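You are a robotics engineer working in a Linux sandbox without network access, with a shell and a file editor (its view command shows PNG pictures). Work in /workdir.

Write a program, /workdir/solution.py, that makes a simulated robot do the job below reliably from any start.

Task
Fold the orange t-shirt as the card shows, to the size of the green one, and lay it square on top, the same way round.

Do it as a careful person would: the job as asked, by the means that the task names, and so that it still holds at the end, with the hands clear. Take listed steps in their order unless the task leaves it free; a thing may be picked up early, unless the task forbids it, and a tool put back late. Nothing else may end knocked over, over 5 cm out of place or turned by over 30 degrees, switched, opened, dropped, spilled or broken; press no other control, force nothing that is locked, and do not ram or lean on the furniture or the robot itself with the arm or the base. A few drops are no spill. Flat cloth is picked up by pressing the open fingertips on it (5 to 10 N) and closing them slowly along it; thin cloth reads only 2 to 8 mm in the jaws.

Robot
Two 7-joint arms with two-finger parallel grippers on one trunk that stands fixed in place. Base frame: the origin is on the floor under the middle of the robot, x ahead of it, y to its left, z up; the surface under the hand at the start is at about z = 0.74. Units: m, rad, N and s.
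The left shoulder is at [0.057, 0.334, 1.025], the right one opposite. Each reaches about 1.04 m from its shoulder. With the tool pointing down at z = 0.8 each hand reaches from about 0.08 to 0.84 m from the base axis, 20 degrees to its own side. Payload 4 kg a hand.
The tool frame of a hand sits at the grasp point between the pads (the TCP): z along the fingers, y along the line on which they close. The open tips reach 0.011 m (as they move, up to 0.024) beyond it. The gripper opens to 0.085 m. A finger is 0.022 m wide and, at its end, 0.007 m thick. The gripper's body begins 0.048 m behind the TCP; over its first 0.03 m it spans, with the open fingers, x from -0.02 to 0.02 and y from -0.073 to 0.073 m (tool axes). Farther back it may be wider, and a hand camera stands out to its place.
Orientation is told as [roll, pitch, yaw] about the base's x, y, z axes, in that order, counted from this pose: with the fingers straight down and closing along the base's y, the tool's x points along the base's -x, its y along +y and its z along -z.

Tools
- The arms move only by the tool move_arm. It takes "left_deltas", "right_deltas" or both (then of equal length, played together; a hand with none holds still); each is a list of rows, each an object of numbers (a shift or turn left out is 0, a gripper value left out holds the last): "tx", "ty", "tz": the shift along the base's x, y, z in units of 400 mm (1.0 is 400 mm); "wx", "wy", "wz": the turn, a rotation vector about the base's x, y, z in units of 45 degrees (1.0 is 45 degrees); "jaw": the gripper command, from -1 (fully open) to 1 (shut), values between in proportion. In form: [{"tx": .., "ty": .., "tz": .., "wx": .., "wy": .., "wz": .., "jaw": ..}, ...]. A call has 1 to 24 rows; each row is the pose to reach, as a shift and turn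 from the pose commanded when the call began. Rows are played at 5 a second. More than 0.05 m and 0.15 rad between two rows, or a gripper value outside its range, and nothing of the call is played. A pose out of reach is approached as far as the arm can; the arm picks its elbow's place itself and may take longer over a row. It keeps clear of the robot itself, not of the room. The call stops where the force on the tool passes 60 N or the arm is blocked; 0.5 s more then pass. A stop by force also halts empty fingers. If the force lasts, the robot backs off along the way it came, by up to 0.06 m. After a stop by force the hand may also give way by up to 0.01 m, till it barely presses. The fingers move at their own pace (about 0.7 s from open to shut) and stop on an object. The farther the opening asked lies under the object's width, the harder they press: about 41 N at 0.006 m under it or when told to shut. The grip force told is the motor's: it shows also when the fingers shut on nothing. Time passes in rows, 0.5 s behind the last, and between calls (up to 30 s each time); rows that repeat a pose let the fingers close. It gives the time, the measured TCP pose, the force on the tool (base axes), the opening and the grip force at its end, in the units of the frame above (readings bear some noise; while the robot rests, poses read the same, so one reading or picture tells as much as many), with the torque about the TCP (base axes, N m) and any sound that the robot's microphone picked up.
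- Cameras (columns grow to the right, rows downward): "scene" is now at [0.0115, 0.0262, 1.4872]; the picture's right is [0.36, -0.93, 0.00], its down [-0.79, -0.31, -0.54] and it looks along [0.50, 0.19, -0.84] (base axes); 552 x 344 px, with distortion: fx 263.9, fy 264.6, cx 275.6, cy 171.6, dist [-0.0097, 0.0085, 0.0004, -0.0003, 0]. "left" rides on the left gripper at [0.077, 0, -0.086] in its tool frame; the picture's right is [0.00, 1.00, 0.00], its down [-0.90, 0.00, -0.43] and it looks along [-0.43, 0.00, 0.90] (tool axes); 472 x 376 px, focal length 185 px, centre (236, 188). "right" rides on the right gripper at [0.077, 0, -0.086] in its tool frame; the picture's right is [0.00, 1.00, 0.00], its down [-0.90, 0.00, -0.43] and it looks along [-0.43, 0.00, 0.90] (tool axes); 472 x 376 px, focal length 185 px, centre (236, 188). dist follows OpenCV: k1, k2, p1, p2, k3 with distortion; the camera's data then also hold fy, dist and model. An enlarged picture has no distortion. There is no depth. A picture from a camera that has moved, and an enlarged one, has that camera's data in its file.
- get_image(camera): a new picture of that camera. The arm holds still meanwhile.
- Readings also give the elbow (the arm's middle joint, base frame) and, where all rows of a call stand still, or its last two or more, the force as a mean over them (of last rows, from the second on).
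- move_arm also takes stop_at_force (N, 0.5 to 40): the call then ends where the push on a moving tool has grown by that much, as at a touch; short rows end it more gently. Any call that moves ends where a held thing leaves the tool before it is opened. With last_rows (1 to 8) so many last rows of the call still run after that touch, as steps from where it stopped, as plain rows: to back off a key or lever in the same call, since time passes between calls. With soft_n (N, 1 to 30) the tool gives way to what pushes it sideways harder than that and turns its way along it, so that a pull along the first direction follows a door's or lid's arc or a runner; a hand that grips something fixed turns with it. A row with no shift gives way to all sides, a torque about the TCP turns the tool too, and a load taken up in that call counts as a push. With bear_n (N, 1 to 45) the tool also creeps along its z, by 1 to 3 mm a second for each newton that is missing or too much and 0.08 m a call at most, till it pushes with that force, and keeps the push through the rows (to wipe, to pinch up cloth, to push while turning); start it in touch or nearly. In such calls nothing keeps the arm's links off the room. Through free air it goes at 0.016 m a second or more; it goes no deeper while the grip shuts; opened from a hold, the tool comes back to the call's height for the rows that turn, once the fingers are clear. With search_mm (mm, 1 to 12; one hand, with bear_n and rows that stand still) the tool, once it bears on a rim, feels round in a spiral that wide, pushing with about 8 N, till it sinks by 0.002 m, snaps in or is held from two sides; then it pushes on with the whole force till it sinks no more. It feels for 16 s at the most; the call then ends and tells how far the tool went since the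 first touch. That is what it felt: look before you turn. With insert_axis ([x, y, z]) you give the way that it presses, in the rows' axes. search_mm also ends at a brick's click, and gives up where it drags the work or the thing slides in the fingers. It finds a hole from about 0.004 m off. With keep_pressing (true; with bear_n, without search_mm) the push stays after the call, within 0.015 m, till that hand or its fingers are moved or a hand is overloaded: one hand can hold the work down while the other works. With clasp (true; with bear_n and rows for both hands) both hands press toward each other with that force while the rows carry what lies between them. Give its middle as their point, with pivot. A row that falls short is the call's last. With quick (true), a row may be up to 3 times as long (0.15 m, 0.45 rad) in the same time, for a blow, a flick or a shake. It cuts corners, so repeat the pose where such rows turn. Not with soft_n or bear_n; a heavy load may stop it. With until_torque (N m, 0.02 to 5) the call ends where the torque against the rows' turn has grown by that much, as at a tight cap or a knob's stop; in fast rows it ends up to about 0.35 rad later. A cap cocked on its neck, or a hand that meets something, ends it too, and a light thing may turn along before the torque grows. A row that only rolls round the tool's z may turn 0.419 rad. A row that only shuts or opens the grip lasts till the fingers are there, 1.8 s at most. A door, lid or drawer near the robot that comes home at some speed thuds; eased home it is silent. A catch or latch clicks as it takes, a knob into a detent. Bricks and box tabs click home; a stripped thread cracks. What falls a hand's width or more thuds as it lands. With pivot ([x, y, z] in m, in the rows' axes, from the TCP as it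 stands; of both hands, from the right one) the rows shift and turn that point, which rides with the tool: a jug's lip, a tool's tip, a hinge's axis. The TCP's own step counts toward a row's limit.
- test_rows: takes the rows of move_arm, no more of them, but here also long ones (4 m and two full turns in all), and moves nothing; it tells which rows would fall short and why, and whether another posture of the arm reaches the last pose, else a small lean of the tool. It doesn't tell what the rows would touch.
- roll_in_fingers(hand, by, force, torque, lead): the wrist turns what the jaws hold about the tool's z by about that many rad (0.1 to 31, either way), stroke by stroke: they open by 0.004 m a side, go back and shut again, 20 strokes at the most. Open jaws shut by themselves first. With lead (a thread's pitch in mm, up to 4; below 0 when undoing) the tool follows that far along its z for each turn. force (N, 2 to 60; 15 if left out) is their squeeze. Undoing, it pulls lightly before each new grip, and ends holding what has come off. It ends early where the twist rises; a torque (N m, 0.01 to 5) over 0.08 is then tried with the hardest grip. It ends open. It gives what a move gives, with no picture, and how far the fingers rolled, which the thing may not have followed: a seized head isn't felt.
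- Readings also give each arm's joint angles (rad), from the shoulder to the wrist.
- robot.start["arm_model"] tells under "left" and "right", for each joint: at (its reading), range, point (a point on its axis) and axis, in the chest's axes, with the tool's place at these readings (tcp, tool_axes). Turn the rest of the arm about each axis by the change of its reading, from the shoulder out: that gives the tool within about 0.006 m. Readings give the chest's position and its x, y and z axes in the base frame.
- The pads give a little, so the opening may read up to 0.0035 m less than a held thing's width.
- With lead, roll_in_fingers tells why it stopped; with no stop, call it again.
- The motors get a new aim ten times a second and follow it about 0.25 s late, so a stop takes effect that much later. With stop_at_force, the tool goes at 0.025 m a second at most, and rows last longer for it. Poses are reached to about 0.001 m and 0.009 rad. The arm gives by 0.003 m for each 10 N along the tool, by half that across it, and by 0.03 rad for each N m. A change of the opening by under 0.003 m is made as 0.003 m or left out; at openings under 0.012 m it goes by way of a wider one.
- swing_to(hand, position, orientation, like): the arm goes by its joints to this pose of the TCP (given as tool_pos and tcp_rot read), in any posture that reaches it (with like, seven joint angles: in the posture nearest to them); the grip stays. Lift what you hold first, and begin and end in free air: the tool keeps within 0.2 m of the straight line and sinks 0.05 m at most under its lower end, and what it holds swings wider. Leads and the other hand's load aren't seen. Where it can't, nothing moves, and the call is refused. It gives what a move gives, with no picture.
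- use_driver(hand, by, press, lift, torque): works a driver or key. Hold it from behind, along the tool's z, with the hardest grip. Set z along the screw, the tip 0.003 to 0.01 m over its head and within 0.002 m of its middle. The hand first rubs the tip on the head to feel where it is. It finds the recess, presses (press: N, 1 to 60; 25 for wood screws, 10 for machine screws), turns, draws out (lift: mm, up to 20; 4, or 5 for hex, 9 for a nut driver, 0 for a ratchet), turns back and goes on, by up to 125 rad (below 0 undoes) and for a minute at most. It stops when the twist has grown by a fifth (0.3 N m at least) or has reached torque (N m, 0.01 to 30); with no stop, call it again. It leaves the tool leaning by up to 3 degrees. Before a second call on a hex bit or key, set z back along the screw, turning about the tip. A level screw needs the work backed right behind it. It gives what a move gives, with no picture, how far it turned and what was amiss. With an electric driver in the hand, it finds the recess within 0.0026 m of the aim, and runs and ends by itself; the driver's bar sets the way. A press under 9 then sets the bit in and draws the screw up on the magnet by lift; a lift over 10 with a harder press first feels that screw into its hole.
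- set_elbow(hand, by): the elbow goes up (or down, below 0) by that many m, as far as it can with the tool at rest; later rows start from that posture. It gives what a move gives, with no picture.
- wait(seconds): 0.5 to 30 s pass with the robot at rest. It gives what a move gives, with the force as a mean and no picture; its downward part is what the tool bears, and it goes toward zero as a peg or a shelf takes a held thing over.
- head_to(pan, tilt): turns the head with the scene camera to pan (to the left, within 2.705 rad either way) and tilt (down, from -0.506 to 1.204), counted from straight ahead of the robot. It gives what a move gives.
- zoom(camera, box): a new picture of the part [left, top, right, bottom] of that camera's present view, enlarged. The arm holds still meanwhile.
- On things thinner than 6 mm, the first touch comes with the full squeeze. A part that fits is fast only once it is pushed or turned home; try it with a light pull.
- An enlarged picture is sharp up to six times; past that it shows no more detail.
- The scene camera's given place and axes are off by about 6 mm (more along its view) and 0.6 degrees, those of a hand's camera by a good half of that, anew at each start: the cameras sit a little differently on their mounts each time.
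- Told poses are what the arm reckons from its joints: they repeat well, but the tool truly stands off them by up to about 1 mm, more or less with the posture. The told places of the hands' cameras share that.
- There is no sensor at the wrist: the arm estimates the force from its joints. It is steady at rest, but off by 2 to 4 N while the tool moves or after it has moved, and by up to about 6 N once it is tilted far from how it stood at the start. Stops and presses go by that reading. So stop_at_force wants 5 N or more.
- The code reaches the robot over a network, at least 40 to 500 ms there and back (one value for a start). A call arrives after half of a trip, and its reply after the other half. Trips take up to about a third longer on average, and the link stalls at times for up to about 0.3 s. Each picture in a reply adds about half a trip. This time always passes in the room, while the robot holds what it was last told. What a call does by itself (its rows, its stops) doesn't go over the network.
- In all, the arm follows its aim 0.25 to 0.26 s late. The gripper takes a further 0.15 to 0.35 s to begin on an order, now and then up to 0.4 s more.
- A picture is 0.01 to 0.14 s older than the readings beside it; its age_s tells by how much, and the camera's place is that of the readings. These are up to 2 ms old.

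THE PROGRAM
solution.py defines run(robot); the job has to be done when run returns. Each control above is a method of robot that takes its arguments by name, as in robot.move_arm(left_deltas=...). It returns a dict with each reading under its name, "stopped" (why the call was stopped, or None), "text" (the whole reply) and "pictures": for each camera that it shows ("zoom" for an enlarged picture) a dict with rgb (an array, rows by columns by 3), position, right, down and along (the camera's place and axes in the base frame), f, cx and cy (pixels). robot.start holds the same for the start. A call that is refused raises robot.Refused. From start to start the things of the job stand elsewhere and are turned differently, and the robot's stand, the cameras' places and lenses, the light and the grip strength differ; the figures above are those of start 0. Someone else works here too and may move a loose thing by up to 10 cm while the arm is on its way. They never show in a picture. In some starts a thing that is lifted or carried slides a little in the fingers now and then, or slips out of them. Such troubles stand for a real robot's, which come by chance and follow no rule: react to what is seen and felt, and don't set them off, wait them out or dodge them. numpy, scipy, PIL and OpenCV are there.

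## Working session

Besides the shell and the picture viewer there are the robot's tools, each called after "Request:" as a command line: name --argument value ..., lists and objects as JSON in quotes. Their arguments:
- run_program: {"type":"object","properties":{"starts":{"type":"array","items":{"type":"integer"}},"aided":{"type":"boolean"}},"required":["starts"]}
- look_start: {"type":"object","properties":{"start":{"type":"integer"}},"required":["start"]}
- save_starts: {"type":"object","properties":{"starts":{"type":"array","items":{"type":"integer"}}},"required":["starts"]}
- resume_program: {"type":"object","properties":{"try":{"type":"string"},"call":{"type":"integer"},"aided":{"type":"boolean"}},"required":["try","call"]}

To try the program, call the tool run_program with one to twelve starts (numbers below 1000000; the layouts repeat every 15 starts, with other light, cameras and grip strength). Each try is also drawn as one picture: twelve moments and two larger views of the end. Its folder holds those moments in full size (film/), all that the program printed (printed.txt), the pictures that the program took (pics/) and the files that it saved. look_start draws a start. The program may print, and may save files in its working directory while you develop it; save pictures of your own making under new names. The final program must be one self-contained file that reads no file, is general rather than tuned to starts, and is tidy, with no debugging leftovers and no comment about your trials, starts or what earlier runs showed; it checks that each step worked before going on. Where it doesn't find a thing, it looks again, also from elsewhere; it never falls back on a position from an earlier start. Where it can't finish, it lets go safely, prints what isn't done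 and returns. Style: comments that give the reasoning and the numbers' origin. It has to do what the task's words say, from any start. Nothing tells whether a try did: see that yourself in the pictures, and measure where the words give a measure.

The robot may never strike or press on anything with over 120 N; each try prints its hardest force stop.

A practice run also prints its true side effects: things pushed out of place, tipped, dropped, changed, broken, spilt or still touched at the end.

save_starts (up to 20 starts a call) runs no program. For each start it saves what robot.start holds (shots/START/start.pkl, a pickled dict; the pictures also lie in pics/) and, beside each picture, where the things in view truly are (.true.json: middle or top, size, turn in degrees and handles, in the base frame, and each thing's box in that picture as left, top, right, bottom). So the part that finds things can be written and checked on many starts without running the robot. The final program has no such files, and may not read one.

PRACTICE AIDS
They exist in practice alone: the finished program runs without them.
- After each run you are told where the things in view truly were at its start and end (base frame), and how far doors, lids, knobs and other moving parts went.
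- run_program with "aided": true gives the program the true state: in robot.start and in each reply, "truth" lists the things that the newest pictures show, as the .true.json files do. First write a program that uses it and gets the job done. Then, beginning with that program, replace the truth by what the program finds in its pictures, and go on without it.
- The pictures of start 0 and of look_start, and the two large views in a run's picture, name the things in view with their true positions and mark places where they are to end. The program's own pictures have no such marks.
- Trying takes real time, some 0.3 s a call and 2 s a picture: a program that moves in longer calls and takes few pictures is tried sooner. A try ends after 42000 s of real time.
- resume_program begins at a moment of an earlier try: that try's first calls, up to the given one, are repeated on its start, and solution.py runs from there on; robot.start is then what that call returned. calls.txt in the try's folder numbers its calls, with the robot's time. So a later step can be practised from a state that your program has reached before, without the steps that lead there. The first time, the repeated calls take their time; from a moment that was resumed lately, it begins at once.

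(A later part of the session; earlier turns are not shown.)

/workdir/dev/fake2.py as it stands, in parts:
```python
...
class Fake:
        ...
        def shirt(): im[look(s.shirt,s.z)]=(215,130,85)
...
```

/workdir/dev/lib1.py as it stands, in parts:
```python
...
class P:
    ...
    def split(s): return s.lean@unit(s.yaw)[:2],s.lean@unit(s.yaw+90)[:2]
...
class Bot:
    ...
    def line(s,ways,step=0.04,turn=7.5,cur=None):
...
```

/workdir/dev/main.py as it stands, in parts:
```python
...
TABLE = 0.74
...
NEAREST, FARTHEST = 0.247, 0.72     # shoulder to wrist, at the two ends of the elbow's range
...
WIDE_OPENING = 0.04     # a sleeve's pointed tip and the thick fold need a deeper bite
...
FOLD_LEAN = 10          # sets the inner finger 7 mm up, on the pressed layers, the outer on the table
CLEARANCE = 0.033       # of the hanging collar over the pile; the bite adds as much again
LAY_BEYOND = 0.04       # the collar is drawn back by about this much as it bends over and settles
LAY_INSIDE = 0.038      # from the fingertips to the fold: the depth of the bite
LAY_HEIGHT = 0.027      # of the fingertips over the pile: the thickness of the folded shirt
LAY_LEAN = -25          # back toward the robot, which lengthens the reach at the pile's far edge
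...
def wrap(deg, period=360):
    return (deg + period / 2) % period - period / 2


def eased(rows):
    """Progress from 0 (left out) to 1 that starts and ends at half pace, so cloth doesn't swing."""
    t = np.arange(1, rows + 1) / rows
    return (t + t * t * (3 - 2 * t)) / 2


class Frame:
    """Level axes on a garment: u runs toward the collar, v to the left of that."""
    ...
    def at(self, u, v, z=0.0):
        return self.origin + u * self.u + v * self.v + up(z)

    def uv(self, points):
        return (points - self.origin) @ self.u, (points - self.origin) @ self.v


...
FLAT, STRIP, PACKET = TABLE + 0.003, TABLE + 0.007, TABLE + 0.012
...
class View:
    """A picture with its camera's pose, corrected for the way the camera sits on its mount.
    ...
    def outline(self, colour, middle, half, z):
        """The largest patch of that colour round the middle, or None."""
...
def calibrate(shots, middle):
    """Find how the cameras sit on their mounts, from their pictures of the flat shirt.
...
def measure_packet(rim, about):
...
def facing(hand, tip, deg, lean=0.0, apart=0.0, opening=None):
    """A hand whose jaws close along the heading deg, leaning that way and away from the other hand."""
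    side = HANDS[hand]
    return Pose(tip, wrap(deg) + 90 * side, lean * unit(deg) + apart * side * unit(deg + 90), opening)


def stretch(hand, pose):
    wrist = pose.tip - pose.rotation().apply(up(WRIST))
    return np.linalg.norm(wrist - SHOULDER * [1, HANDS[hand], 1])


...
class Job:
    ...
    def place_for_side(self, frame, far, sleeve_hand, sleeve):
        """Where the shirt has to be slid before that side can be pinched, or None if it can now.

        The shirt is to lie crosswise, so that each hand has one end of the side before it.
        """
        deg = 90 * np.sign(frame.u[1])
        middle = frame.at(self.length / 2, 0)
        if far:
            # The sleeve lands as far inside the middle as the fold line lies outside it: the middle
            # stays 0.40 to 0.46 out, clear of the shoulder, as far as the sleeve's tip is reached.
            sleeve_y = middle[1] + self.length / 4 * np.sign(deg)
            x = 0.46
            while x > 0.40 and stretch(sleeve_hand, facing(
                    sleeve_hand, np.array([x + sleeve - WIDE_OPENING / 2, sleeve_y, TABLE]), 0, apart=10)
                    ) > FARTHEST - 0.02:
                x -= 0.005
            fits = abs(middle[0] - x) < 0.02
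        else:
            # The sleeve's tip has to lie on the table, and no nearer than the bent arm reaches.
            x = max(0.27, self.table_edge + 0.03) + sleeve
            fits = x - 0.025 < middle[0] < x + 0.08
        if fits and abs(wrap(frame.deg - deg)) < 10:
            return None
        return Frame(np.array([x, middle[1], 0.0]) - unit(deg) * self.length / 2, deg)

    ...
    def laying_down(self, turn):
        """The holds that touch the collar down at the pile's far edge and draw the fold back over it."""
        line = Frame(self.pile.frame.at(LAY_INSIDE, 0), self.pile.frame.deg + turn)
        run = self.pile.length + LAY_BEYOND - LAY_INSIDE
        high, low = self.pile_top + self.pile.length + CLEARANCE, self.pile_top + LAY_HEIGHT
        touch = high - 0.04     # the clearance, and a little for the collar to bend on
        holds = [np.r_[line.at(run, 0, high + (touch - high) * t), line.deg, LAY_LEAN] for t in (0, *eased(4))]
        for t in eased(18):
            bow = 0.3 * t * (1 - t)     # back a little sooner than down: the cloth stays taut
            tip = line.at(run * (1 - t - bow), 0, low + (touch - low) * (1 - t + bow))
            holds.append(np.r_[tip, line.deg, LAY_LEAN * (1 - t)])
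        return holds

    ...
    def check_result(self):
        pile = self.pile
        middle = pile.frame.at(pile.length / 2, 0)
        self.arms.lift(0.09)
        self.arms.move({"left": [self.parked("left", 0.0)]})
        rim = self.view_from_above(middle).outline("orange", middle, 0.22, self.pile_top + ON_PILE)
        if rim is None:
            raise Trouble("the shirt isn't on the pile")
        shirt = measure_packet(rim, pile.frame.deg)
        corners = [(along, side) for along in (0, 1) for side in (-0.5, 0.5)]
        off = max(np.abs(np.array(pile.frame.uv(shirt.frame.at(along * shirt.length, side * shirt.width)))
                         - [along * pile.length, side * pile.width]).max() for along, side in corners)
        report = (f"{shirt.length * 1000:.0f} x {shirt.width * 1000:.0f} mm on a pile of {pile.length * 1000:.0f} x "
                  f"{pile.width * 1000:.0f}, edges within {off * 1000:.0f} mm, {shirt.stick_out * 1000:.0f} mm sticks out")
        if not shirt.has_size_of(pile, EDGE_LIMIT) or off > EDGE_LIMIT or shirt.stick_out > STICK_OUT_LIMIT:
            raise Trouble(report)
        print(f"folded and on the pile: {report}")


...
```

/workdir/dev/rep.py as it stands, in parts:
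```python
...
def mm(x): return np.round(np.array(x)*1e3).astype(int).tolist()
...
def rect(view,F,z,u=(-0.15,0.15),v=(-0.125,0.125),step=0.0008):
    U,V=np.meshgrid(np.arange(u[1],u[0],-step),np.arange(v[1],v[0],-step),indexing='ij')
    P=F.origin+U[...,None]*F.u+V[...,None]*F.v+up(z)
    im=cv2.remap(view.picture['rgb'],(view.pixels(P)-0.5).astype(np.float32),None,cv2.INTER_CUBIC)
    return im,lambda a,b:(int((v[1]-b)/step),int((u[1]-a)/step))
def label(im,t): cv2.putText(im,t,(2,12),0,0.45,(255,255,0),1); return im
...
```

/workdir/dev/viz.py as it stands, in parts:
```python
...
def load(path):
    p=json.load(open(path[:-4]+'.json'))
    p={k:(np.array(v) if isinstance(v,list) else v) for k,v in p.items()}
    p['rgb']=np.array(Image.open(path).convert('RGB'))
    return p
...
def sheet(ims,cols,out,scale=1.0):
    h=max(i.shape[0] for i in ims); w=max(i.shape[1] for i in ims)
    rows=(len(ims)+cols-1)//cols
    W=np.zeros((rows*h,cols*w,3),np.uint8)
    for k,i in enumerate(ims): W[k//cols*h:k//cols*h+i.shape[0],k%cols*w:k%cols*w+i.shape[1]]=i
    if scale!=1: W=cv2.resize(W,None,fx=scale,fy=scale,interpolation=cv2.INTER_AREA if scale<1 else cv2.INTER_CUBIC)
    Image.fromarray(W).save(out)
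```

```bash
cd /workdir/dev; python - <<'E'
s=open('main.py').read()
def rep(a,b,n=1):
    global s
    assert s.count(a)==n,(s.count(a),a)
    s=s.replace(a,b)
rep('''CLEARANCE = 0.033       # of the hanging collar over the pile; the bite adds as much again
LAY_BEYOND = 0.04       # the collar is drawn back by about this much as it bends over and settles
''','''CLEARANCE = 0.033       # of the hanging collar over the pile; the bite adds as much again
LAY_BEYOND = 0.04       # how far the hands have come back by the time the sinking collar touches
''')
rep('''        touch = high - 0.04     # the clearance, and a little for the collar to bend on
        holds = [np.r_[line.at(run, 0, high + (touch - high) * t), line.deg, LAY_LEAN] for t in (0, *eased(4))]
''','''        ready = high - 0.04     # the collar then hangs some 2 cm over the pile
        holds = [np.r_[line.at(run, 0, high + (ready - high) * t), line.deg, LAY_LEAN] for t in (0, *eased(4))]
''')
rep("low + (touch - low) * (1 - t + bow))","low + (ready - low) * (1 - t + bow))")
rep('''            # The sleeve lands as far inside the middle as the fold line lies outside it: the middle
            # stays 0.40 to 0.46 out, clear of the shoulder, as far as the sleeve's tip is reached.
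            sleeve_y = middle[1] + self.length / 4 * np.sign(deg)
            x = 0.46
            while x > 0.40 and stretch(sleeve_hand, facing(
                    sleeve_hand, np.array([x + sleeve - WIDE_OPENING / 2, sleeve_y, TABLE]), 0, apart=10)
                    ) > FARTHEST - 0.02:
                x -= 0.005
''','''            # As far out as the sleeve's tip is still reached, within 0.40 to 0.46: any nearer,
            # the fold would end too close to the shoulder for the bent arm.
            tip = np.array([sleeve - WIDE_OPENING / 2, middle[1] + self.length / 4 * np.sign(deg), TABLE])
            for x in np.linspace(0.46, 0.40, 13):
                if stretch(sleeve_hand, facing(sleeve_hand, tip + [x, 0, 0], 0, apart=10)) <= FARTHEST - 0.02:
                    break
''')
rep('''        report = (f"{shirt.length * 1000:.0f} x {shirt.width * 1000:.0f} mm on a pile of {pile.length * 1000:.0f} x "
                  f"{pile.width * 1000:.0f}, edges within {off * 1000:.0f} mm, {shirt.stick_out * 1000:.0f} mm sticks out")
''','''        report = (f"{shirt.length:.3f} x {shirt.width:.3f} m on a pile of {pile.length:.3f} x {pile.width:.3f}, "
                  f"edges within {off:.3f}, {shirt.stick_out:.3f} sticks out")
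''')
open('main.py','w').write(s)
E
V=1 python fake2.py /workdir/dev/main.py 0 | cut -c1-100 | awk '{printf "%s %s %s %s | ", $1,$2,$3,($4==7||$4==5)?"P":""}'; echo
i=0; for ev in "{5:'shirt'}" "{16:'pile'}" "{17:'pile'}" "{21:'shirt'}" "{31:'shirt'}" "{40:'pile'}" "{57:'shirt'}" "{66:'shirt'}" "{76:'pile'}" "{78:'shirt'}" "{83:'pile'}" "{84:'slip'}" "{86:'slip'}" "{33:'slip'}" "{70:'slip'}"; do (echo "== $ev"; EV="$ev" python fake2.py /workdir/dev/main.py 0) > /tmp/f$i.txt 2>&1 & i=$((i+1)); done; wait; cat /tmp/f{0..14}.txt | cut -c1-200
```

```text
1 head [0.464  | 2 image scene  | 3 swing [0.49  | 4 swing [0.49  | 5 image left  | 6 image right  | 7 swing [0.49  | 8 swing [0.49  | 9 image left  | 10 image right  | 11 zoom [0.49  | 12 image scene  | 13 zoom [0.49  | 14 image scene  | 15 zoom [0.49  | 16 move 7  | 17 image right  | 18 zoom [0.49  | 19 move 7  | 20 zoom [0.49  | 21 move 8  | 22 image right  | 23 image left  | 24 move 3  | 25 move 10 P | 26 move 14  | 27 move 9  | 28 move 2  | 29 move 6  | 30 zoom [0.49  | 31 move 1  | 32 zoom [0.49  | 33 move 6  | 34 image right  | 35 image left  | 36 move 3  | 37 move 10 P | 38 move 2  | 39 move 7  | 40 zoom [0.49  | 41 move 8  | 42 image right  | 43 image left  | 44 move 3  | 45 move 10 P | 46 move 14  | 47 move 9  | 48 move 2  | 49 move 6  | 50 zoom [0.49  | 51 move 1  | 52 zoom [0.49  | 53 zoom [0.49  | 54 move 7  | 55 image right  | 56 image left  | 57 move 3  | 58 move 19 P | 59 move 3  | 60 move 4  | 61 move 2  | 62 move 13  | 63 zoom [0.49  | 64 zoom [0.49  | 65 move 8  | 66 image left  | 67 image right  | 68 move 3  | 69 move 10 P | 70 move 22  | 71 move 9  | 72 move 2  | 73 move 8  | 74 zoom [0.49  | 75 move 1  | 76 zoom [0.49  | 77 zoom [0.49  | 78 move 7  | 79 image left  | 80 image right  | 81 move 3  | 82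 move 10 P | 83 move 18  | 84 move 21  | 85 zoom [  | 86 move 22  | 87 image left  | 88 move 10  | 89 move 2  | 90 move 13  | 91 move 3  | 92 image right  | folded and on  | 0 calls 92  | 
== {5:'shirt'}
folded and on the pile: 0.223 x 0.181 m on a pile of 0.222 x 0.181, edges within 0.005, 0.001 sticks out
0 calls 92 t 145 pinches 4 cpu 53
== {16:'pile'}
folded and on the pile: 0.221 x 0.180 m on a pile of 0.220 x 0.180, edges within 0.005, 0.001 sticks out
0 calls 92 t 145 pinches 4 cpu 55
== {17:'pile'}
folded and on the pile: 0.221 x 0.180 m on a pile of 0.220 x 0.180, edges within 0.005, 0.001 sticks out
0 calls 92 t 145 pinches 4 cpu 54
== {21:'shirt'}
trying again: the shirt isn't where it was seen
folded and on the pile: 0.221 x 0.180 m on a pile of 0.221 x 0.180, edges within 0.005, 0.001 sticks out
0 calls 99 t 153 pinches 4 cpu 54
== {31:'shirt'}
folded and on the pile: 0.221 x 0.180 m on a pile of 0.221 x 0.180, edges within 0.005, 0.001 sticks out
0 calls 92 t 145 pinches 4 cpu 52
== {40:'pile'}
folded and on the pile: 0.221 x 0.181 m on a pile of 0.221 x 0.180, edges within 0.005, 0.001 sticks out
0 calls 100 t 153 pinches 4 cpu 57
== {57:'shirt'}
folded and on the pile: 0.221 x 0.180 m on a pile of 0.221 x 0.180, edges within 0.005, 0.001 sticks out
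0 calls 103 t 161 pinches 4 cpu 52
== {66:'shirt'}
trying again: the shirt isn't where it was seen
folded and on the pile: 0.221 x 0.180 m on a pile of 0.221 x 0.180, edges within 0.005, 0.001 sticks out
0 calls 111 t 170 pinches 4 cpu 56
== {76:'pile'}
folded and on the pile: 0.221 x 0.180 m on a pile of 0.220 x 0.180, edges within 0.005, 0.001 sticks out
0 calls 100 t 153 pinches 4 cpu 57
== {78:'shirt'}
trying again: the shirt isn't where it was seen
folded and on the pile: 0.221 x 0.180 m on a pile of 0.221 x 0.180, edges within 0.005, 0.001 sticks out
0 calls 100 t 153 pinches 4 cpu 57
== {83:'pile'}
folded and on the pile: 0.221 x 0.181 m on a pile of 0.221 x 0.180, edges within 0.004, 0.001 sticks out
0 calls 96 t 156 pinches 4 cpu 55
== {84:'slip'}
trying again: the fold slipped out (left hand)
folded and on the pile: 0.221 x 0.180 m on a pile of 0.221 x 0.180, edges within 0.005, 0.001 sticks out
0 calls 107 t 174 pinches 5 cpu 55
== {86:'slip'}
not done: laying it square and neat (0.221 x 0.180 m on a pile of 0.221 x 0.180, edges within 0.075, 0.001 sticks out)
0 calls 95 t 147 pinches 4 cpu 53
== {33:'slip'}
folded and on the pile: 0.221 x 0.180 m on a pile of 0.221 x 0.180, edges within 0.005, 0.001 sticks out
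0 calls 92 t 144 pinches 4 cpu 53
== {70:'slip'}
trying again: the cloth slipped out (left hand)
folded and on the pile: 0.221 x 0.180 m on a pile of 0.221 x 0.180, edges within 0.005, 0.001 sticks out
0 calls 105 t 168 pinches 5 cpu 57
```

```bash
cd /workdir; cp dev/main.py solution.py; cp dev/main.py dev/main_011.py
```

```text
(no output)
```

Request:
run_program --starts '[1000,1002,1003,1004,1005,1006,1007,1008,1010,1011,1013,1014]'

```text
start 1000: the program ran to its end; ended at 200 s after 100 calls; force stops 0; side effects: none; picture: runs/011_start1000/film.png
truly, at the start (base frame, m): orange t-shirt middle [0.529, 0.104, 0.742], its own corners (two of the hem, then the upper outer ends) [[0.385, 0.35, 0.742], [0.716, 0.319, 0.742], [0.77, -0.034, 0.743], [0.268, 0.012, 0.743]], the middle of its top edge [0.511, -0.098, 0.742], 100% lying open; folded green t-shirt middle [0.471, -0.37, 0.78], turned -118.0 degrees; folded blue t-shirt middle [0.469, -0.361, 0.759], turned -121.0 degrees; pile board middle [0.47, -0.366, 0.744], turned -119.0 degrees; folding card middle [0.828, -0.374, 0.873], turned -84.0 degrees
truly, at the end (base frame, m): orange t-shirt middle [0.455, -0.359, 0.803], its own corners (two of the hem, then the upper outer ends) [[0.567, -0.387, 0.795], [0.531, -0.447, 0.801], [0.506, -0.318, 0.803], [0.46, -0.421, 0.807]], the middle of its top edge [0.554, -0.413, 0.798], 26% lying open; folded green t-shirt middle [0.471, -0.37, 0.78], turned -118.0 degrees; folded blue t-shirt middle [0.469, -0.361, 0.759], turned -121.0 degrees; pile board middle [0.47, -0.366, 0.744], turned -119.0 degrees; folding card middle [0.828, -0.374, 0.873], turned -84.0 degrees
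folded and on the pile: 0.232 x 0.182 m on a pile of 0.222 x 0.180, edges within 0.014, 0.011 sticks out

start 1002: the program ran to its end; ended at 164 s after 93 calls; force stops 0; side effects: none; picture: runs/011_start1002/film.png
truly, at the start (base frame, m): orange t-shirt middle [0.53, 0.116, 0.742], its own corners (two of the hem, then the upper outer ends) [[0.711, -0.104, 0.742], [0.379, -0.126, 0.742], [0.27, 0.214, 0.743], [0.774, 0.247, 0.743]], the middle of its top edge [0.516, 0.318, 0.742], 100% lying open; folded green t-shirt middle [0.455, -0.347, 0.78], turned -82.0 degrees; folded blue t-shirt middle [0.455, -0.338, 0.759], turned -84.0 degrees; pile board middle [0.452, -0.344, 0.744], turned -83.0 degrees; folding card middle [0.777, -0.362, 0.873], turned -89.0 degrees
truly, at the end (base frame, m): orange t-shirt middle [0.43, -0.349, 0.804], its own corners (two of the hem, then the upper outer ends) [[0.53, -0.296, 0.8], [0.532, -0.378, 0.793], [0.458, -0.296, 0.808], [0.468, -0.394, 0.801]], the middle of its top edge [0.545, -0.334, 0.792], 26% lying open; folded green t-shirt middle [0.455, -0.347, 0.78], turned -82.0 degrees; folded blue t-shirt middle [0.455, -0.338, 0.759], turned -84.0 degrees; pile board middle [0.452, -0.344, 0.744], turned -83.0 degrees; folding card middle [0.777, -0.362, 0.873], turned -89.0 degrees
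folded and on the pile: 0.228 x 0.189 m on a pile of 0.221 x 0.181, edges within 0.018, 0.006 sticks out

start 1003: the program ran to its end; ended at 189 s after 100 calls; force stops 0; side effects: none; picture: runs/011_start1003/film.png
truly, at the start (base frame, m): orange t-shirt middle [0.53, 0.116, 0.742], its own corners (two of the hem, then the upper outer ends) [[0.697, -0.115, 0.742], [0.364, -0.116, 0.742], [0.277, 0.231, 0.743], [0.782, 0.231, 0.743]], the middle of its top edge [0.53, 0.319, 0.742], 100% lying open; folded green t-shirt middle [0.497, -0.359, 0.78], turned -103.0 degrees; folded blue t-shirt middle [0.495, -0.358, 0.759], turned -105.0 degrees; pile board middle [0.495, -0.355, 0.744], turned -104.0 degrees; folding card middle [0.809, -0.365, 0.873], turned -98.0 degrees
truly, at the end (base frame, m): orange t-shirt middle [0.482, -0.353, 0.805], its own corners (two of the hem, then the upper outer ends) [[0.603, -0.342, 0.795], [0.557, -0.418, 0.811], [0.524, -0.309, 0.806], [0.497, -0.411, 0.811]], the middle of its top edge [0.593, -0.376, 0.795], 25% lying open; folded green t-shirt middle [0.496, -0.359, 0.78], turned -103.0 degrees; folded blue t-shirt middle [0.495, -0.358, 0.759], turned -105.0 degrees; pile board middle [0.495, -0.355, 0.744], turned -104.0 degrees; folding card middle [0.809, -0.365, 0.873], turned -98.0 degrees
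folded and on the pile: 0.225 x 0.182 m on a pile of 0.221 x 0.180, edges within 0.009, 0.008 sticks out

start 1004: the program ran to its end; ended at 188 s after 99 calls; force stops 0; side effects: none; picture: runs/011_start1004/film.png
truly, at the start (base frame, m): orange t-shirt middle [0.53, 0.103, 0.742], its own corners (two of the hem, then the upper outer ends) [[0.383, 0.348, 0.742], [0.715, 0.321, 0.742], [0.772, -0.032, 0.743], [0.269, 0.01, 0.743]], the middle of its top edge [0.513, -0.098, 0.742], 100% lying open; folded green t-shirt middle [0.41, -0.3, 0.78], turned -72.0 degrees; folded blue t-shirt middle [0.408, -0.294, 0.759], turned -74.0 degrees; pile board middle [0.407, -0.298, 0.744], turned -73.0 degrees; folding card middle [0.763, -0.371, 0.873], turned -84.0 degrees
truly, at the end (base frame, m): orange t-shirt middle [0.396, -0.301, 0.803], its own corners (two of the hem, then the upper outer ends) [[0.478, -0.216, 0.798], [0.505, -0.312, 0.795], [0.42, -0.242, 0.8], [0.461, -0.315, 0.812]], the middle of its top edge [0.502, -0.269, 0.796], 28% lying open; folded green t-shirt middle [0.41, -0.3, 0.78], turned -72.0 degrees; folded blue t-shirt middle [0.408, -0.294, 0.759], turned -74.0 degrees; pile board middle [0.407, -0.298, 0.744], turned -73.0 degrees; folding card middle [0.763, -0.371, 0.873], turned -84.0 degrees
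folded and on the pile: 0.230 x 0.193 m on a pile of 0.221 x 0.181, edges within 0.011, 0.009 sticks out

start 1005: the program ran to its end; ended at 188 s after 105 calls; force stops 0; side effects: none; picture: runs/011_start1005/film.png
truly, at the start (base frame, m): orange t-shirt middle [0.53, 0.116, 0.742], its own corners (two of the hem, then the upper outer ends) [[0.715, -0.101, 0.742], [0.383, -0.129, 0.742], [0.268, 0.209, 0.743], [0.771, 0.252, 0.743]], the middle of its top edge [0.512, 0.318, 0.742], 100% lying open; folded green t-shirt middle [0.492, -0.331, 0.78], turned -72.0 degrees; folded blue t-shirt middle [0.49, -0.325, 0.759], turned -75.0 degrees; pile board middle [0.489, -0.329, 0.744], turned -74.0 degrees
truly, at the end (base frame, m): orange t-shirt middle [0.484, -0.333, 0.803], its own corners (two of the hem, then the upper outer ends) [[0.571, -0.264, 0.802], [0.576, -0.337, 0.81], [0.509, -0.276, 0.81], [0.543, -0.366, 0.803]], the middle of its top edge [0.593, -0.296, 0.796], 27% lying open; folded green t-shirt middle [0.492, -0.331, 0.78], turned -72.0 degrees; folded blue t-shirt middle [0.49, -0.325, 0.759], turned -75.0 degrees; pile board middle [0.489, -0.329, 0.744], turned -74.0 degrees; folding card middle [0.787, -0.369, 0.873], turned -86.0 degrees
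folded and on the pile: 0.236 x 0.186 m on a pile of 0.221 x 0.181, edges within 0.011, 0.010 sticks out

start 1006: the program ran to its end; ended at 176 s after 99 calls; force stops 0; side effects: none; picture: runs/011_start1006/film.png
truly, at the start (base frame, m): orange t-shirt middle [0.53, 0.153, 0.742], its own corners (two of the hem, then the upper outer ends) [[0.381, 0.397, 0.742], [0.713, 0.372, 0.742], [0.772, 0.02, 0.743], [0.269, 0.058, 0.743]], the middle of its top edge [0.514, -0.048, 0.742], 100% lying open; folded green t-shirt middle [0.415, -0.273, 0.78], turned -106.0 degrees; folded blue t-shirt middle [0.413, -0.269, 0.759], turned -109.0 degrees; pile board middle [0.413, -0.269, 0.744], turned -107.0 degrees
truly, at the end (base frame, m): orange t-shirt middle [0.403, -0.267, 0.805], its own corners (two of the hem, then the upper outer ends) [[0.518, -0.257, 0.798], [0.473, -0.336, 0.818], [0.445, -0.225, 0.8], [0.439, -0.314, 0.815]], the middle of its top edge [0.504, -0.302, 0.798], 25% lying open; folded green t-shirt middle [0.415, -0.273, 0.78], turned -106.0 degrees; folded blue t-shirt middle [0.413, -0.269, 0.759], turned -109.0 degrees; pile board middle [0.413, -0.269, 0.744], turned -107.0 degrees; folding card middle [0.743, -0.307, 0.873], turned -91.0 degrees
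folded and on the pile: 0.226 x 0.183 m on a pile of 0.221 x 0.180, edges within 0.008, 0.006 sticks out

start 1007: the program ran to its end; ended at 193 s after 93 calls; force stops 0; side effects: none; picture: runs/011_start1007/film.png
truly, at the start (base frame, m): orange t-shirt middle [0.58, 0.203, 0.742], its own corners (two of the hem, then the upper outer ends) [[0.408, 0.431, 0.742], [0.74, 0.44, 0.742], [0.836, 0.096, 0.743], [0.331, 0.082, 0.743]], the middle of its top edge [0.586, 0.001, 0.742], 100% lying open; folded green t-shirt middle [0.486, -0.223, 0.78], turned -106.0 degrees; folded blue t-shirt middle [0.484, -0.22, 0.759], turned -109.0 degrees; pile board middle [0.484, -0.22, 0.744], turned -107.0 degrees
truly, at the end (base frame, m): orange t-shirt middle [0.475, -0.215, 0.804], its own corners (two of the hem, then the upper outer ends) [[0.579, -0.199, 0.799], [0.546, -0.285, 0.795], [0.524, -0.178, 0.805], [0.515, -0.259, 0.802]], the middle of its top edge [0.589, -0.244, 0.792], 29% lying open; folded green t-shirt middle [0.486, -0.223, 0.78], turned -106.0 degrees; folded blue t-shirt middle [0.484, -0.22, 0.759], turned -109.0 degrees; pile board middle [0.484, -0.22, 0.744], turned -107.0 degrees; folding card middle [0.86, -0.255, 0.873], turned -94.0 degrees
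folded and on the pile: 0.236 x 0.200 m on a pile of 0.221 x 0.180, edges within 0.015, 0.008 sticks out

start 1008: the program ran to its end; ended at 174 s after 99 calls; force stops 0; side effects: none; picture: runs/011_start1008/film.png
truly, at the start (base frame, m): orange t-shirt middle [0.529, 0.103, 0.742], its own corners (two of the hem, then the upper outer ends) [[0.388, 0.351, 0.742], [0.719, 0.317, 0.742], [0.769, -0.037, 0.743], [0.267, 0.015, 0.743]], the middle of its top edge [0.509, -0.098, 0.742], 100% lying open; folded green t-shirt middle [0.474, -0.307, 0.78], turned -63.0 degrees; folded blue t-shirt middle [0.47, -0.308, 0.759], turned -66.0 degrees; pile board middle [0.47, -0.306, 0.744], turned -64.0 degrees
truly, at the end (base frame, m): orange t-shirt middle [0.463, -0.313, 0.804], its own corners (two of the hem, then the upper outer ends) [[0.531, -0.239, 0.813], [0.566, -0.303, 0.797], [0.461, -0.25, 0.801], [0.524, -0.338, 0.811]], the middle of its top edge [0.562, -0.262, 0.798], 26% lying open; folded green t-shirt middle [0.474, -0.307, 0.78], turned -63.0 degrees; folded blue t-shirt middle [0.47, -0.308, 0.759], turned -66.0 degrees; pile board middle [0.47, -0.306, 0.744], turned -64.0 degrees; folding card middle [0.777, -0.351, 0.873], turned -87.0 degrees
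folded and on the pile: 0.230 x 0.180 m on a pile of 0.221 x 0.179, edges within 0.010, 0.011 sticks out

start 1010: the program ran to its end; ended at 180 s after 93 calls; force stops 0; side effects: none; picture: runs/011_start1010/film.png
truly, at the start (base frame, m): orange t-shirt middle [0.53, 0.116, 0.742], its own corners (two of the hem, then the upper outer ends) [[0.697, -0.115, 0.742], [0.364, -0.116, 0.742], [0.277, 0.23, 0.743], [0.782, 0.232, 0.743]], the middle of its top edge [0.529, 0.319, 0.742], 100% lying open; folded green t-shirt middle [0.417, -0.373, 0.78], turned -101.0 degrees; folded blue t-shirt middle [0.415, -0.373, 0.759], turned -104.0 degrees; pile board middle [0.414, -0.369, 0.744], turned -102.0 degrees
truly, at the end (base frame, m): orange t-shirt middle [0.393, -0.364, 0.803], its own corners (two of the hem, then the upper outer ends) [[0.518, -0.341, 0.795], [0.482, -0.422, 0.796], [0.432, -0.327, 0.804], [0.411, -0.422, 0.8]], the middle of its top edge [0.504, -0.379, 0.794], 27% lying open; folded green t-shirt middle [0.417, -0.373, 0.78], turned -101.0 degrees; folded blue t-shirt middle [0.415, -0.373, 0.759], turned -104.0 degrees; pile board middle [0.414, -0.369, 0.744], turned -102.0 degrees
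folded and on the pile: 0.227 x 0.190 m on a pile of 0.221 x 0.179, edges within 0.017, 0.006 sticks out

start 1011: the program ran to its end; ended at 226 s after 99 calls; force stops 0; side effects: none; picture: runs/011_start1011/film.png
truly, at the start (base frame, m): orange t-shirt middle [0.529, 0.216, 0.742], its own corners (two of the hem, then the upper outer ends) [[0.717, 0.001, 0.742], [0.386, -0.03, 0.742], [0.267, 0.306, 0.743], [0.77, 0.354, 0.743]], the middle of its top edge [0.51, 0.418, 0.742], 100% lying open; folded green t-shirt middle [0.382, -0.214, 0.78], turned -93.0 degrees; folded blue t-shirt middle [0.38, -0.214, 0.759], turned -95.0 degrees; pile board middle [0.379, -0.211, 0.744], turned -94.0 degrees
truly, at the end (base frame, m): orange t-shirt middle [0.38, -0.212, 0.804], its own corners (two of the hem, then the upper outer ends) [[0.483, -0.173, 0.797], [0.478, -0.263, 0.795], [0.434, -0.169, 0.813], [0.424, -0.258, 0.8]], the middle of its top edge [0.489, -0.217, 0.792], 27% lying open; folded green t-shirt middle [0.382, -0.214, 0.78], turned -93.0 degrees; folded blue t-shirt middle [0.38, -0.214, 0.759], turned -95.0 degrees; pile board middle [0.379, -0.211, 0.744], turned -94.0 degrees
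folded and on the pile: 0.231 x 0.187 m on a pile of 0.219 x 0.179, edges within 0.013, 0.010 sticks out

start 1013: the program ran to its end; ended at 218 s after 99 calls; force stops 0; side effects: none; picture: runs/011_start1013/film.png
truly, at the start (base frame, m): orange t-shirt middle [0.53, 0.116, 0.742], its own corners (two of the hem, then the upper outer ends) [[0.707, -0.107, 0.742], [0.374, -0.123, 0.742], [0.272, 0.219, 0.743], [0.776, 0.243, 0.743]], the middle of its top edge [0.52, 0.319, 0.742], 100% lying open; folded green t-shirt middle [0.473, -0.371, 0.78], turned -77.0 degrees; folded blue t-shirt middle [0.472, -0.362, 0.759], turned -80.0 degrees; pile board middle [0.469, -0.369, 0.744], turned -79.0 degrees
truly, at the end (base frame, m): orange t-shirt middle [0.464, -0.372, 0.803], its own corners (two of the hem, then the upper outer ends) [[0.556, -0.307, 0.795], [0.565, -0.38, 0.806], [0.488, -0.316, 0.806], [0.508, -0.411, 0.8]], the middle of its top edge [0.577, -0.347, 0.793], 27% lying open; folded green t-shirt middle [0.473, -0.371, 0.78], turned -77.0 degrees; folded blue t-shirt middle [0.472, -0.362, 0.759], turned -80.0 degrees; pile board middle [0.469, -0.369, 0.744], turned -79.0 degrees; folding card middle [0.757, -0.362, 0.873], turned -91.0 degrees
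folded and on the pile: 0.230 x 0.188 m on a pile of 0.220 x 0.180, edges within 0.008, 0.007 sticks out

start 1014: the program ran to its end; ended at 209 s after 99 calls; force stops 0; side effects: none; picture: runs/011_start1014/film.png
truly, at the start (base frame, m): orange t-shirt middle [0.529, 0.116, 0.742], its own corners (two of the hem, then the upper outer ends) [[0.717, -0.099, 0.742], [0.386, -0.13, 0.742], [0.267, 0.207, 0.743], [0.77, 0.254, 0.743]], the middle of its top edge [0.51, 0.318, 0.742], 100% lying open; folded green t-shirt middle [0.463, -0.295, 0.78], turned -93.0 degrees; folded blue t-shirt middle [0.461, -0.296, 0.759], turned -96.0 degrees; pile board middle [0.46, -0.292, 0.744], turned -95.0 degrees
truly, at the end (base frame, m): orange t-shirt middle [0.452, -0.293, 0.805], its own corners (two of the hem, then the upper outer ends) [[0.558, -0.254, 0.801], [0.543, -0.336, 0.805], [0.501, -0.26, 0.809], [0.479, -0.338, 0.812]], the middle of its top edge [0.564, -0.298, 0.793], 26% lying open; folded green t-shirt middle [0.463, -0.295, 0.78], turned -93.0 degrees; folded blue t-shirt middle [0.461, -0.296, 0.759], turned -96.0 degrees; pile board middle [0.46, -0.292, 0.744], turned -95.0 degrees; folding card middle [0.796, -0.352, 0.873], turned -92.0 degrees
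folded and on the pile: 0.229 x 0.179 m on a pile of 0.221 x 0.180, edges within 0.008, 0.011 sticks out
```

```bash
cd /workdir/dev; ls ../runs/011_start1000 ../runs/011_start1000/film; ls ../runs/011_start1000/pics | grep png | tr '\n' ' '; cat viz.py | head -20; tail -22 ../runs/011_start1002/calls.txt | cut -c1-200
```

```text
../runs/011_start1000:
calls.txt
film
film.png
pics
printed.txt
solution.py

../runs/011_start1000/film:
00_0s.png
01_15s.png
02_50s.png
03_53s.png
04_66s.png
05_84s.png
06_98s.png
07_119s.png
08_137s.png
09_154s.png
10_189s.png
11_200s.png
000_left.png 000_right.png 000_scene.png 002_scene.png 007_left.png 008_right.png 013_left.png 014_right.png 015_zoom.png 016_scene.png 017_zoom.png 018_scene.png 019_zoom.png 021_right.png 022_zoom.png 025_zoom.png 027_left.png 028_right.png 038_zoom.png 040_zoom.png 042_left.png 043_right.png 050_zoom.png 052_left.png 053_right.png 062_zoom.png 065_zoom.png 066_zoom.png 068_left.png 069_right.png 078_zoom.png 079_zoom.png 081_left.png 082_right.png 091_zoom.png 093_zoom.png 094_zoom.png 097_left.png 098_right.png 105_zoom.png 108_left.png 109_right.png 112_zoom.png 115_left.png 116_right.png 122_right.png import numpy as np, cv2, json, glob, os
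from PIL import Image
def load(path):
    p=json.load(open(path[:-4]+'.json'))
    p={k:(np.array(v) if isinstance(v,list) else v) for k,v in p.items()}
    p['rgb']=np.array(Image.open(path).convert('RGB'))
    return p
def project(p,P):
    d=np.asarray(P,float)-p['position']
    z=d@p['along']; x=d@p['right']/z; y=d@p['down']/z
    if 'dist' in p and p['dist'] is not None:
        k1,k2,p1,p2,k3=p['dist']; r2=x*x+y*y; k=1+k1*r2+k2*r2**2+k3*r2**3
        x,y=x*k+2*p1*x*y+p2*(r2+2*x*x), y*k+p1*(r2+2*y*y)+2*p2*x*y
    u=p['cx']+p['f']*x; v=p['cy']+p.get('fy',p['f'])*y
    u=np.where(z>0,u,-1e4)
    return np.stack([u,v],-1)
def top(p,z=0.744,x=(0.15,0.95),y=(-0.6,0.65),res=0.001,grid=0.1):
    xs=np.arange(x[1],x[0],-res); ys=np.arange(y[1],y[0],-res)
    X,Y=np.meshgrid(xs,ys,indexing='ij')
    uv=project(p,np.stack([X,Y,np.full_like(X,z)],-1)).astype(np.float32)
72 129.5 s move_arm
73 132.2 s move_arm
74 132.2 s zoom
75 133.2 s move_arm
76 133.3 s zoom
77 133.6 s zoom
78 135.7 s move_arm
79 135.8 s get_image
80 135.9 s get_image
81 137.2 s move_arm
82 139.8 s move_arm
83 144.1 s move_arm
84 149.3 s move_arm
85 149.4 s zoom
86 154.4 s move_arm
87 154.5 s get_image
88 154.7 s get_image
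89 157.4 s move_arm
90 158.4 s move_arm
91 161.8 s move_arm
92 163.6 s move_arm
93 163.6 s get_image
```

View /workdir/runs/011_start1002/film.png

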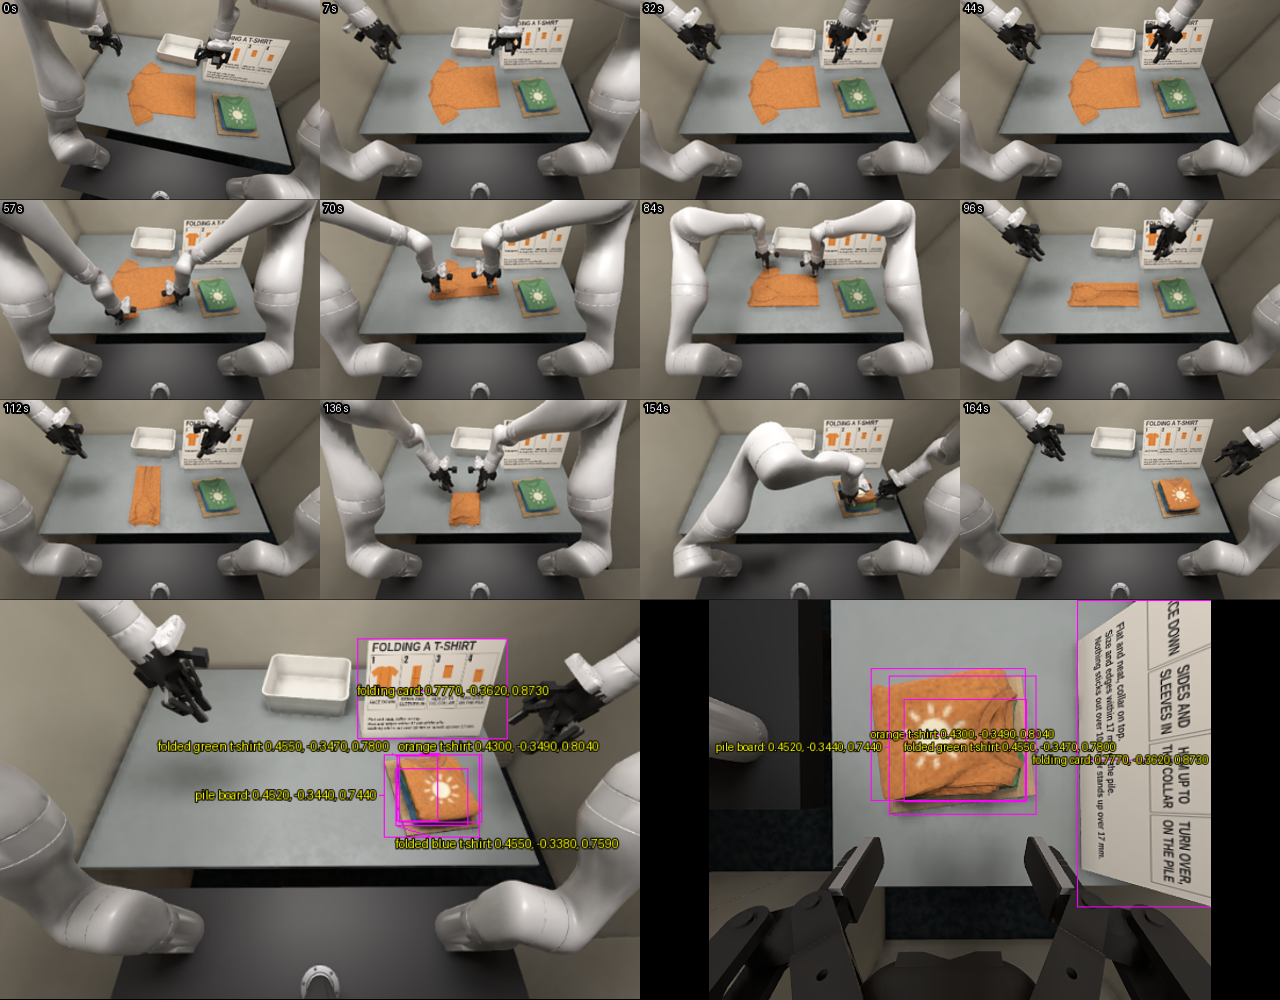

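```bash
cd /workdir/dev; cat > rep2.py <<'E'
# rep2.py pre "start gx gy yaw neckx necky midx midy; ..." : top views and measures for clean runs
from rep import rect,label,mm
from main import *
from viz import load,sheet
import sys,glob,os
def pics(d,cam): return [f for f in sorted(glob.glob(f'{d}/pics/*_{cam}.png')) if '/000_' not in f]
def mounts(d):
    L,R,Z=[pics(d,c) for c in ('left','right','zoom')]; z=load(Z[0]); mid=View(z,np.zeros(6)).outline('orange',[.55,.1],.45,FLAT).middle
    return calibrate([('scene',z),('left',load(L[0])),('right',load(R[0])),('left',load(L[1])),('right',load(R[1]))],mid)[0]
if __name__=='__main__':
    pre=sys.argv[1]; ims=[]; sc=[]
    for row in open(f'/workdir/dev/truth_{pre}.txt').read().strip().split('\n'):
        n,*t=row.split(); t=list(map(float,t)); d=f'/workdir/runs/{pre}_start{n}'; M=mounts(d); F=Frame(t[:2],t[2]+90)
        v=View(load(pics(d,'right')[-1]),M['right']); rim=v.outline('orange',F.origin,0.22,0.803); pk=measure_packet(rim,F.deg); u,w=F.uv(rim.points)
        area=cv2.contourArea(np.float32(np.c_[u,w])); lays=len(pics(d,'left'))
        print(n,'neck',mm(F.uv(np.array([*t[3:5],0]))),'mid',mm(F.uv(np.array([*t[5:7],0]))),'| u',mm([u.min(),u.max()]),'v',mm([w.min(),w.max()]),'box',mm([np.ptp(u),np.ptp(w)]),'LW',mm([pk.length,pk.width]),'out',mm(pk.stick_out),'ang %.1f'%wrap(pk.frame.deg-F.deg),'fill %.2f'%(area/np.ptp(u)/np.ptp(w)))
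        im,px=rect(v,F,0.803); cv2.rectangle(im,px(.1145,.0945),px(-.1145,-.0945),(0,255,255),1); ims.append(label(im,n))
    sheet(ims,6,'/tmp/a.png')
E
cat > truth_011.txt <<'E'
1000 .471 -.370 -118 .554 -.413 .455 -.359
1002 .455 -.347 -82 .545 -.334 .430 -.349
1003 .496 -.359 -103 .593 -.376 .482 -.353
1004 .410 -.300 -72 .502 -.269 .396 -.301
1005 .492 -.331 -72 .593 -.296 .484 -.333
1006 .415 -.273 -106 .504 -.302 .403 -.267
1007 .486 -.223 -106 .589 -.244 .475 -.215
1008 .474 -.307 -63 .562 -.262 .463 -.313
1010 .417 -.373 -101 .504 -.379 .393 -.364
1011 .382 -.214 -93 .489 -.217 .380 -.212
1013 .473 -.371 -77 .577 -.347 .464 -.372
1014 .463 -.295 -93 .564 -.298 .452 -.293
E
python rep2.py 011
```

```text
1000 neck [93, 1] mid [-19, 2] | u [-121, 108] v [-97, 98] box [229, 195] LW [226, 177] out 11 ang -2.0 fill 0.85
1002 neck [91, 0] mid [-25, 1] | u [-129, 102] v [-98, 98] box [230, 197] LW [226, 187] out 6 ang -0.9 fill 0.88
1003 neck [98, 5] mid [-15, 3] | u [-116, 110] v [-95, 97] box [226, 192] LW [222, 181] out 8 ang -1.1 fill 0.87
1004 neck [97, 1] mid [-14, 3] | u [-119, 107] v [-96, 110] box [226, 206] LW [225, 189] out 8 ang 0.9 fill 0.88
1005 neck [107, 2] mid [-8, 1] | u [-119, 115] v [-100, 101] box [233, 201] LW [234, 185] out 9 ang -1.2 fill 0.87
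1006 neck [94, -3] mid [-13, 2] | u [-115, 108] v [-89, 100] box [223, 189] LW [222, 179] out 6 ang 1.8 fill 0.88
1007 neck [105, 8] mid [-13, 5] | u [-118, 116] v [-102, 108] box [234, 210] LW [232, 197] out 8 ang 0.6 fill 0.87
1008 neck [99, 0] mid [-13, 0] | u [-121, 108] v [-98, 96] box [228, 195] LW [227, 177] out 11 ang -1.2 fill 0.88
1010 neck [87, 11] mid [-25, 4] | u [-127, 101] v [-96, 100] box [228, 196] LW [224, 187] out 6 ang -1.1 fill 0.87
1011 neck [107, 3] mid [-2, 2] | u [-109, 121] v [-98, 107] box [230, 205] LW [229, 187] out 10 ang 0.8 fill 0.87
1013 neck [107, 0] mid [-9, 1] | u [-115, 117] v [-97, 102] box [232, 199] LW [228, 187] out 7 ang 0.8 fill 0.88
1014 neck [101, 2] mid [-11, 1] | u [-118, 111] v [-93, 101] box [229, 193] LW [225, 176] out 11 ang -0.2 fill 0.87
```

View /tmp/a.png

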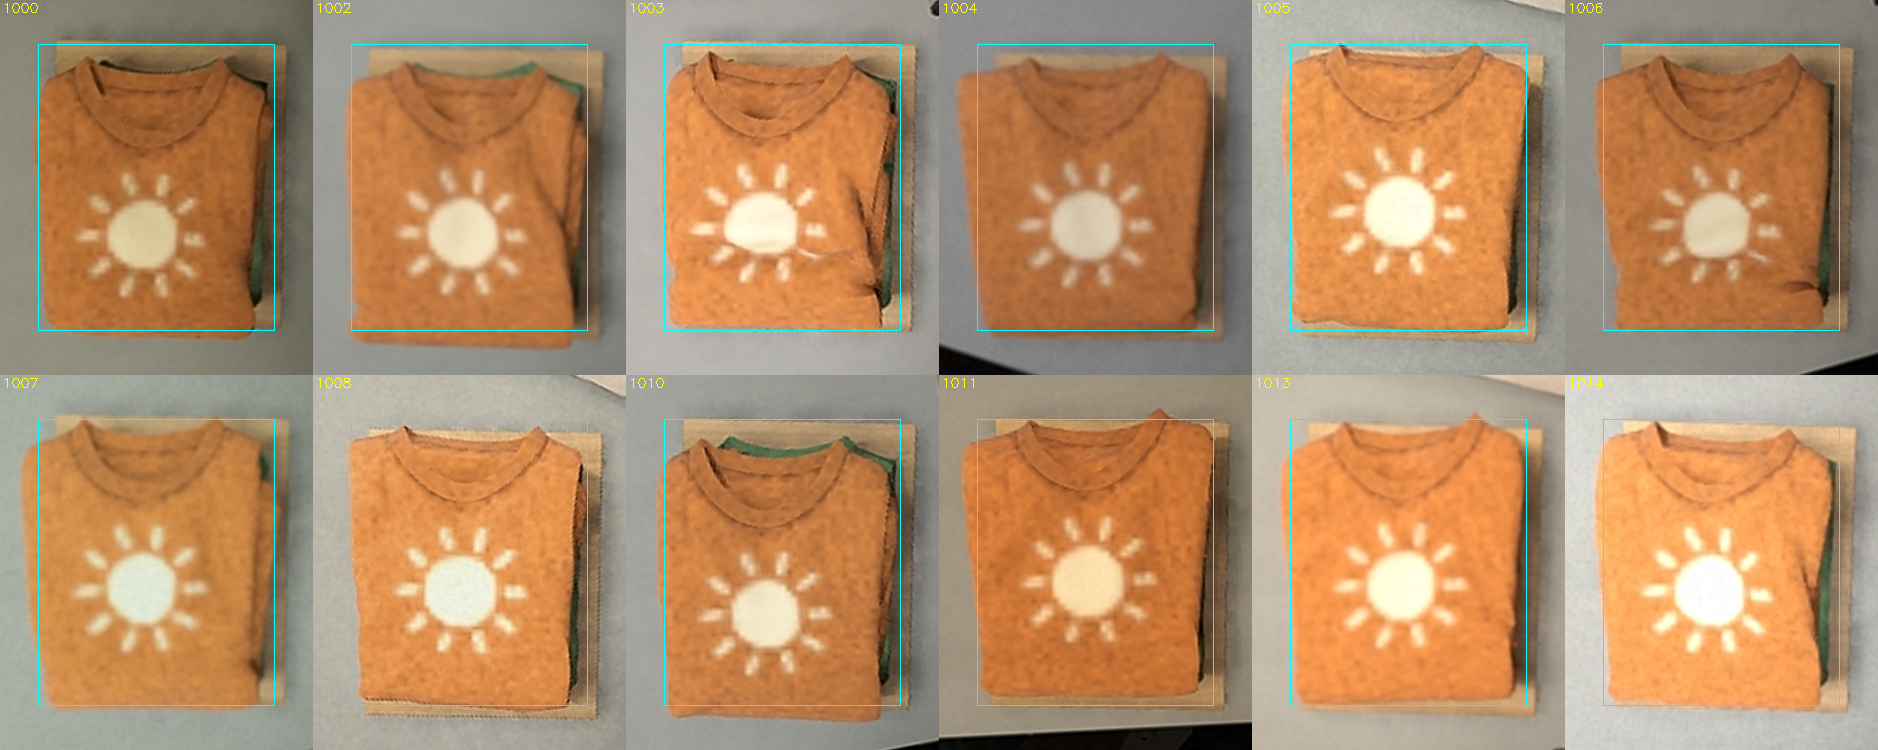

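```bash
cd /workdir/dev; python rep.py 009 0,1,2,3,4,5,6,7,9,10,11,14 | cut -c1-200; cat side.py; python - <<'E'
from PIL import Image
import glob
from viz import sheet
import numpy as np
ims=[]
for n in (1003,1006,1002,1005):
    fs=sorted(glob.glob(f'/workdir/runs/011_start{n}/pics/*.png'))
    for f in fs[-3:]: ims.append(np.array(Image.open(f).convert('RGB')))
sheet(ims,3,'/tmp/c.png')
E
```

```text
0 top 0.827 neck [108, -1] hem [[77, 45], [68, -58]] | u [-116, 118] v [-105, 100] LW [232, 188] ang -0.8 {'post': 'pat'}
1 top 0.83 neck [97, 6] hem [[82, 55], [78, -42]] | u [-119, 112] v [-94, 107] LW [227, 192] ang 0.8 {'post': 'pat', 'pat_w': 0.04, 'pat_u': (0.02, 0.2)}
2 top 0.826 neck [99, 21] hem [[79, 68], [81, -38]] | u [-124, 116] v [-93, 115] LW [233, 193] ang 4.6 {'post': 'pat', 'pat_n': 15}
3 top 0.828 neck [102, 8] hem [[95, 52], [74, -24]] | u [-114, 111] v [-96, 107] LW [224, 191] ang 3.5 {'post': 'drag', 'du': 0.012, 'dv': 0}
4 top 0.826 neck [103, -2] hem [[77, 58], [67, -55]] | u [-121, 120] v [-93, 103] LW [240, 190] ang -0.4 {'post': 'drag', 'du': 0, 'dv': 0.012}
5 top 0.826 neck [96, -5] hem [[82, 33], [55, -62]] | u [-120, 110] v [-97, 100] LW [229, 191] ang -0.3 {'post': 'drag', 'du': -0.012, 'dv': 0, 'drag_n': 5}
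6 top 0.829 neck [100, -12] hem [[91, 52], [63, -62]] | u [-118, 114] v [-104, 96] LW [230, 192] ang -0.5 {'LAY_HEIGHT': 0.02}
7 top 0.824 neck [96, -1] hem [[81, 45], [59, -57]] | u [-123, 109] v [-102, 105] LW [231, 198] ang 2.1 {'LAY_LEAN': 20}
9 top 0.829 neck [105, 1] hem [[85, 42], [83, -56]] | u [-116, 114] v [-99, 99] LW [228, 193] ang -1.2 {'LAY_LEAN': -20}
10 top 0.822 neck [95, 13] hem [[80, 57], [83, -39]] | u [-124, 113] v [-92, 115] LW [233, 189] ang 3.7 {'LAY_WIPE': 0.035, 'LAY_RISE': 0.004}
11 top 0.833 neck [100, -2] hem [[76, 47], [60, -54]] | u [-121, 114] v [-97, 101] LW [234, 190] ang -2.4 {'LAY_WIPE': 0.0, 'LAY_RISE': 0.02}
14 top 0.83 neck [99, 39] hem [[83, 92], [68, -38]] | u [-117, 114] v [-94, 120] LW [227, 186] ang 7.5 {'LAY_BOW': 0.0}
from rep import *
# profile: side picture drawn on the upright plane through the pile's middle
pre=sys.argv[1]; ims=[]; tag=sys.argv[3] if len(sys.argv)>3 else 'end'
for n in sys.argv[2].split(','):
    R=Run(pre,n)
    for T,pos in R.truth(tag):
        g=T['g']; F=Frame(g['centre'],g['yaw']+90)
        try: v=R.view('right',after=pos)
        except IndexError: continue
        st=0.0005; U,Z=np.meshgrid(np.arange(-.15,.15,st),np.arange(.85,.755,-st)); P=F.origin+U[...,None]*F.u+Z[...,None]*up(1)+F.v*float(os.environ.get('V',0))
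        im=cv2.remap(v.picture['rgb'],(v.pixels(P)-0.5).astype(np.float32),None,cv2.INTER_CUBIC)
        im=np.uint8(np.clip(im*(130/im.mean()),0,255))
        for z in (.791,.812,.829): im[int((.85-z)/st),::4]=(0,255,255)
        ims.append(label(im,f"{n} top {T['o']['top_z']} cam z {v.place[2]:.3f} {R.var}"))
sheet(ims,3,'/tmp/b.png')
```

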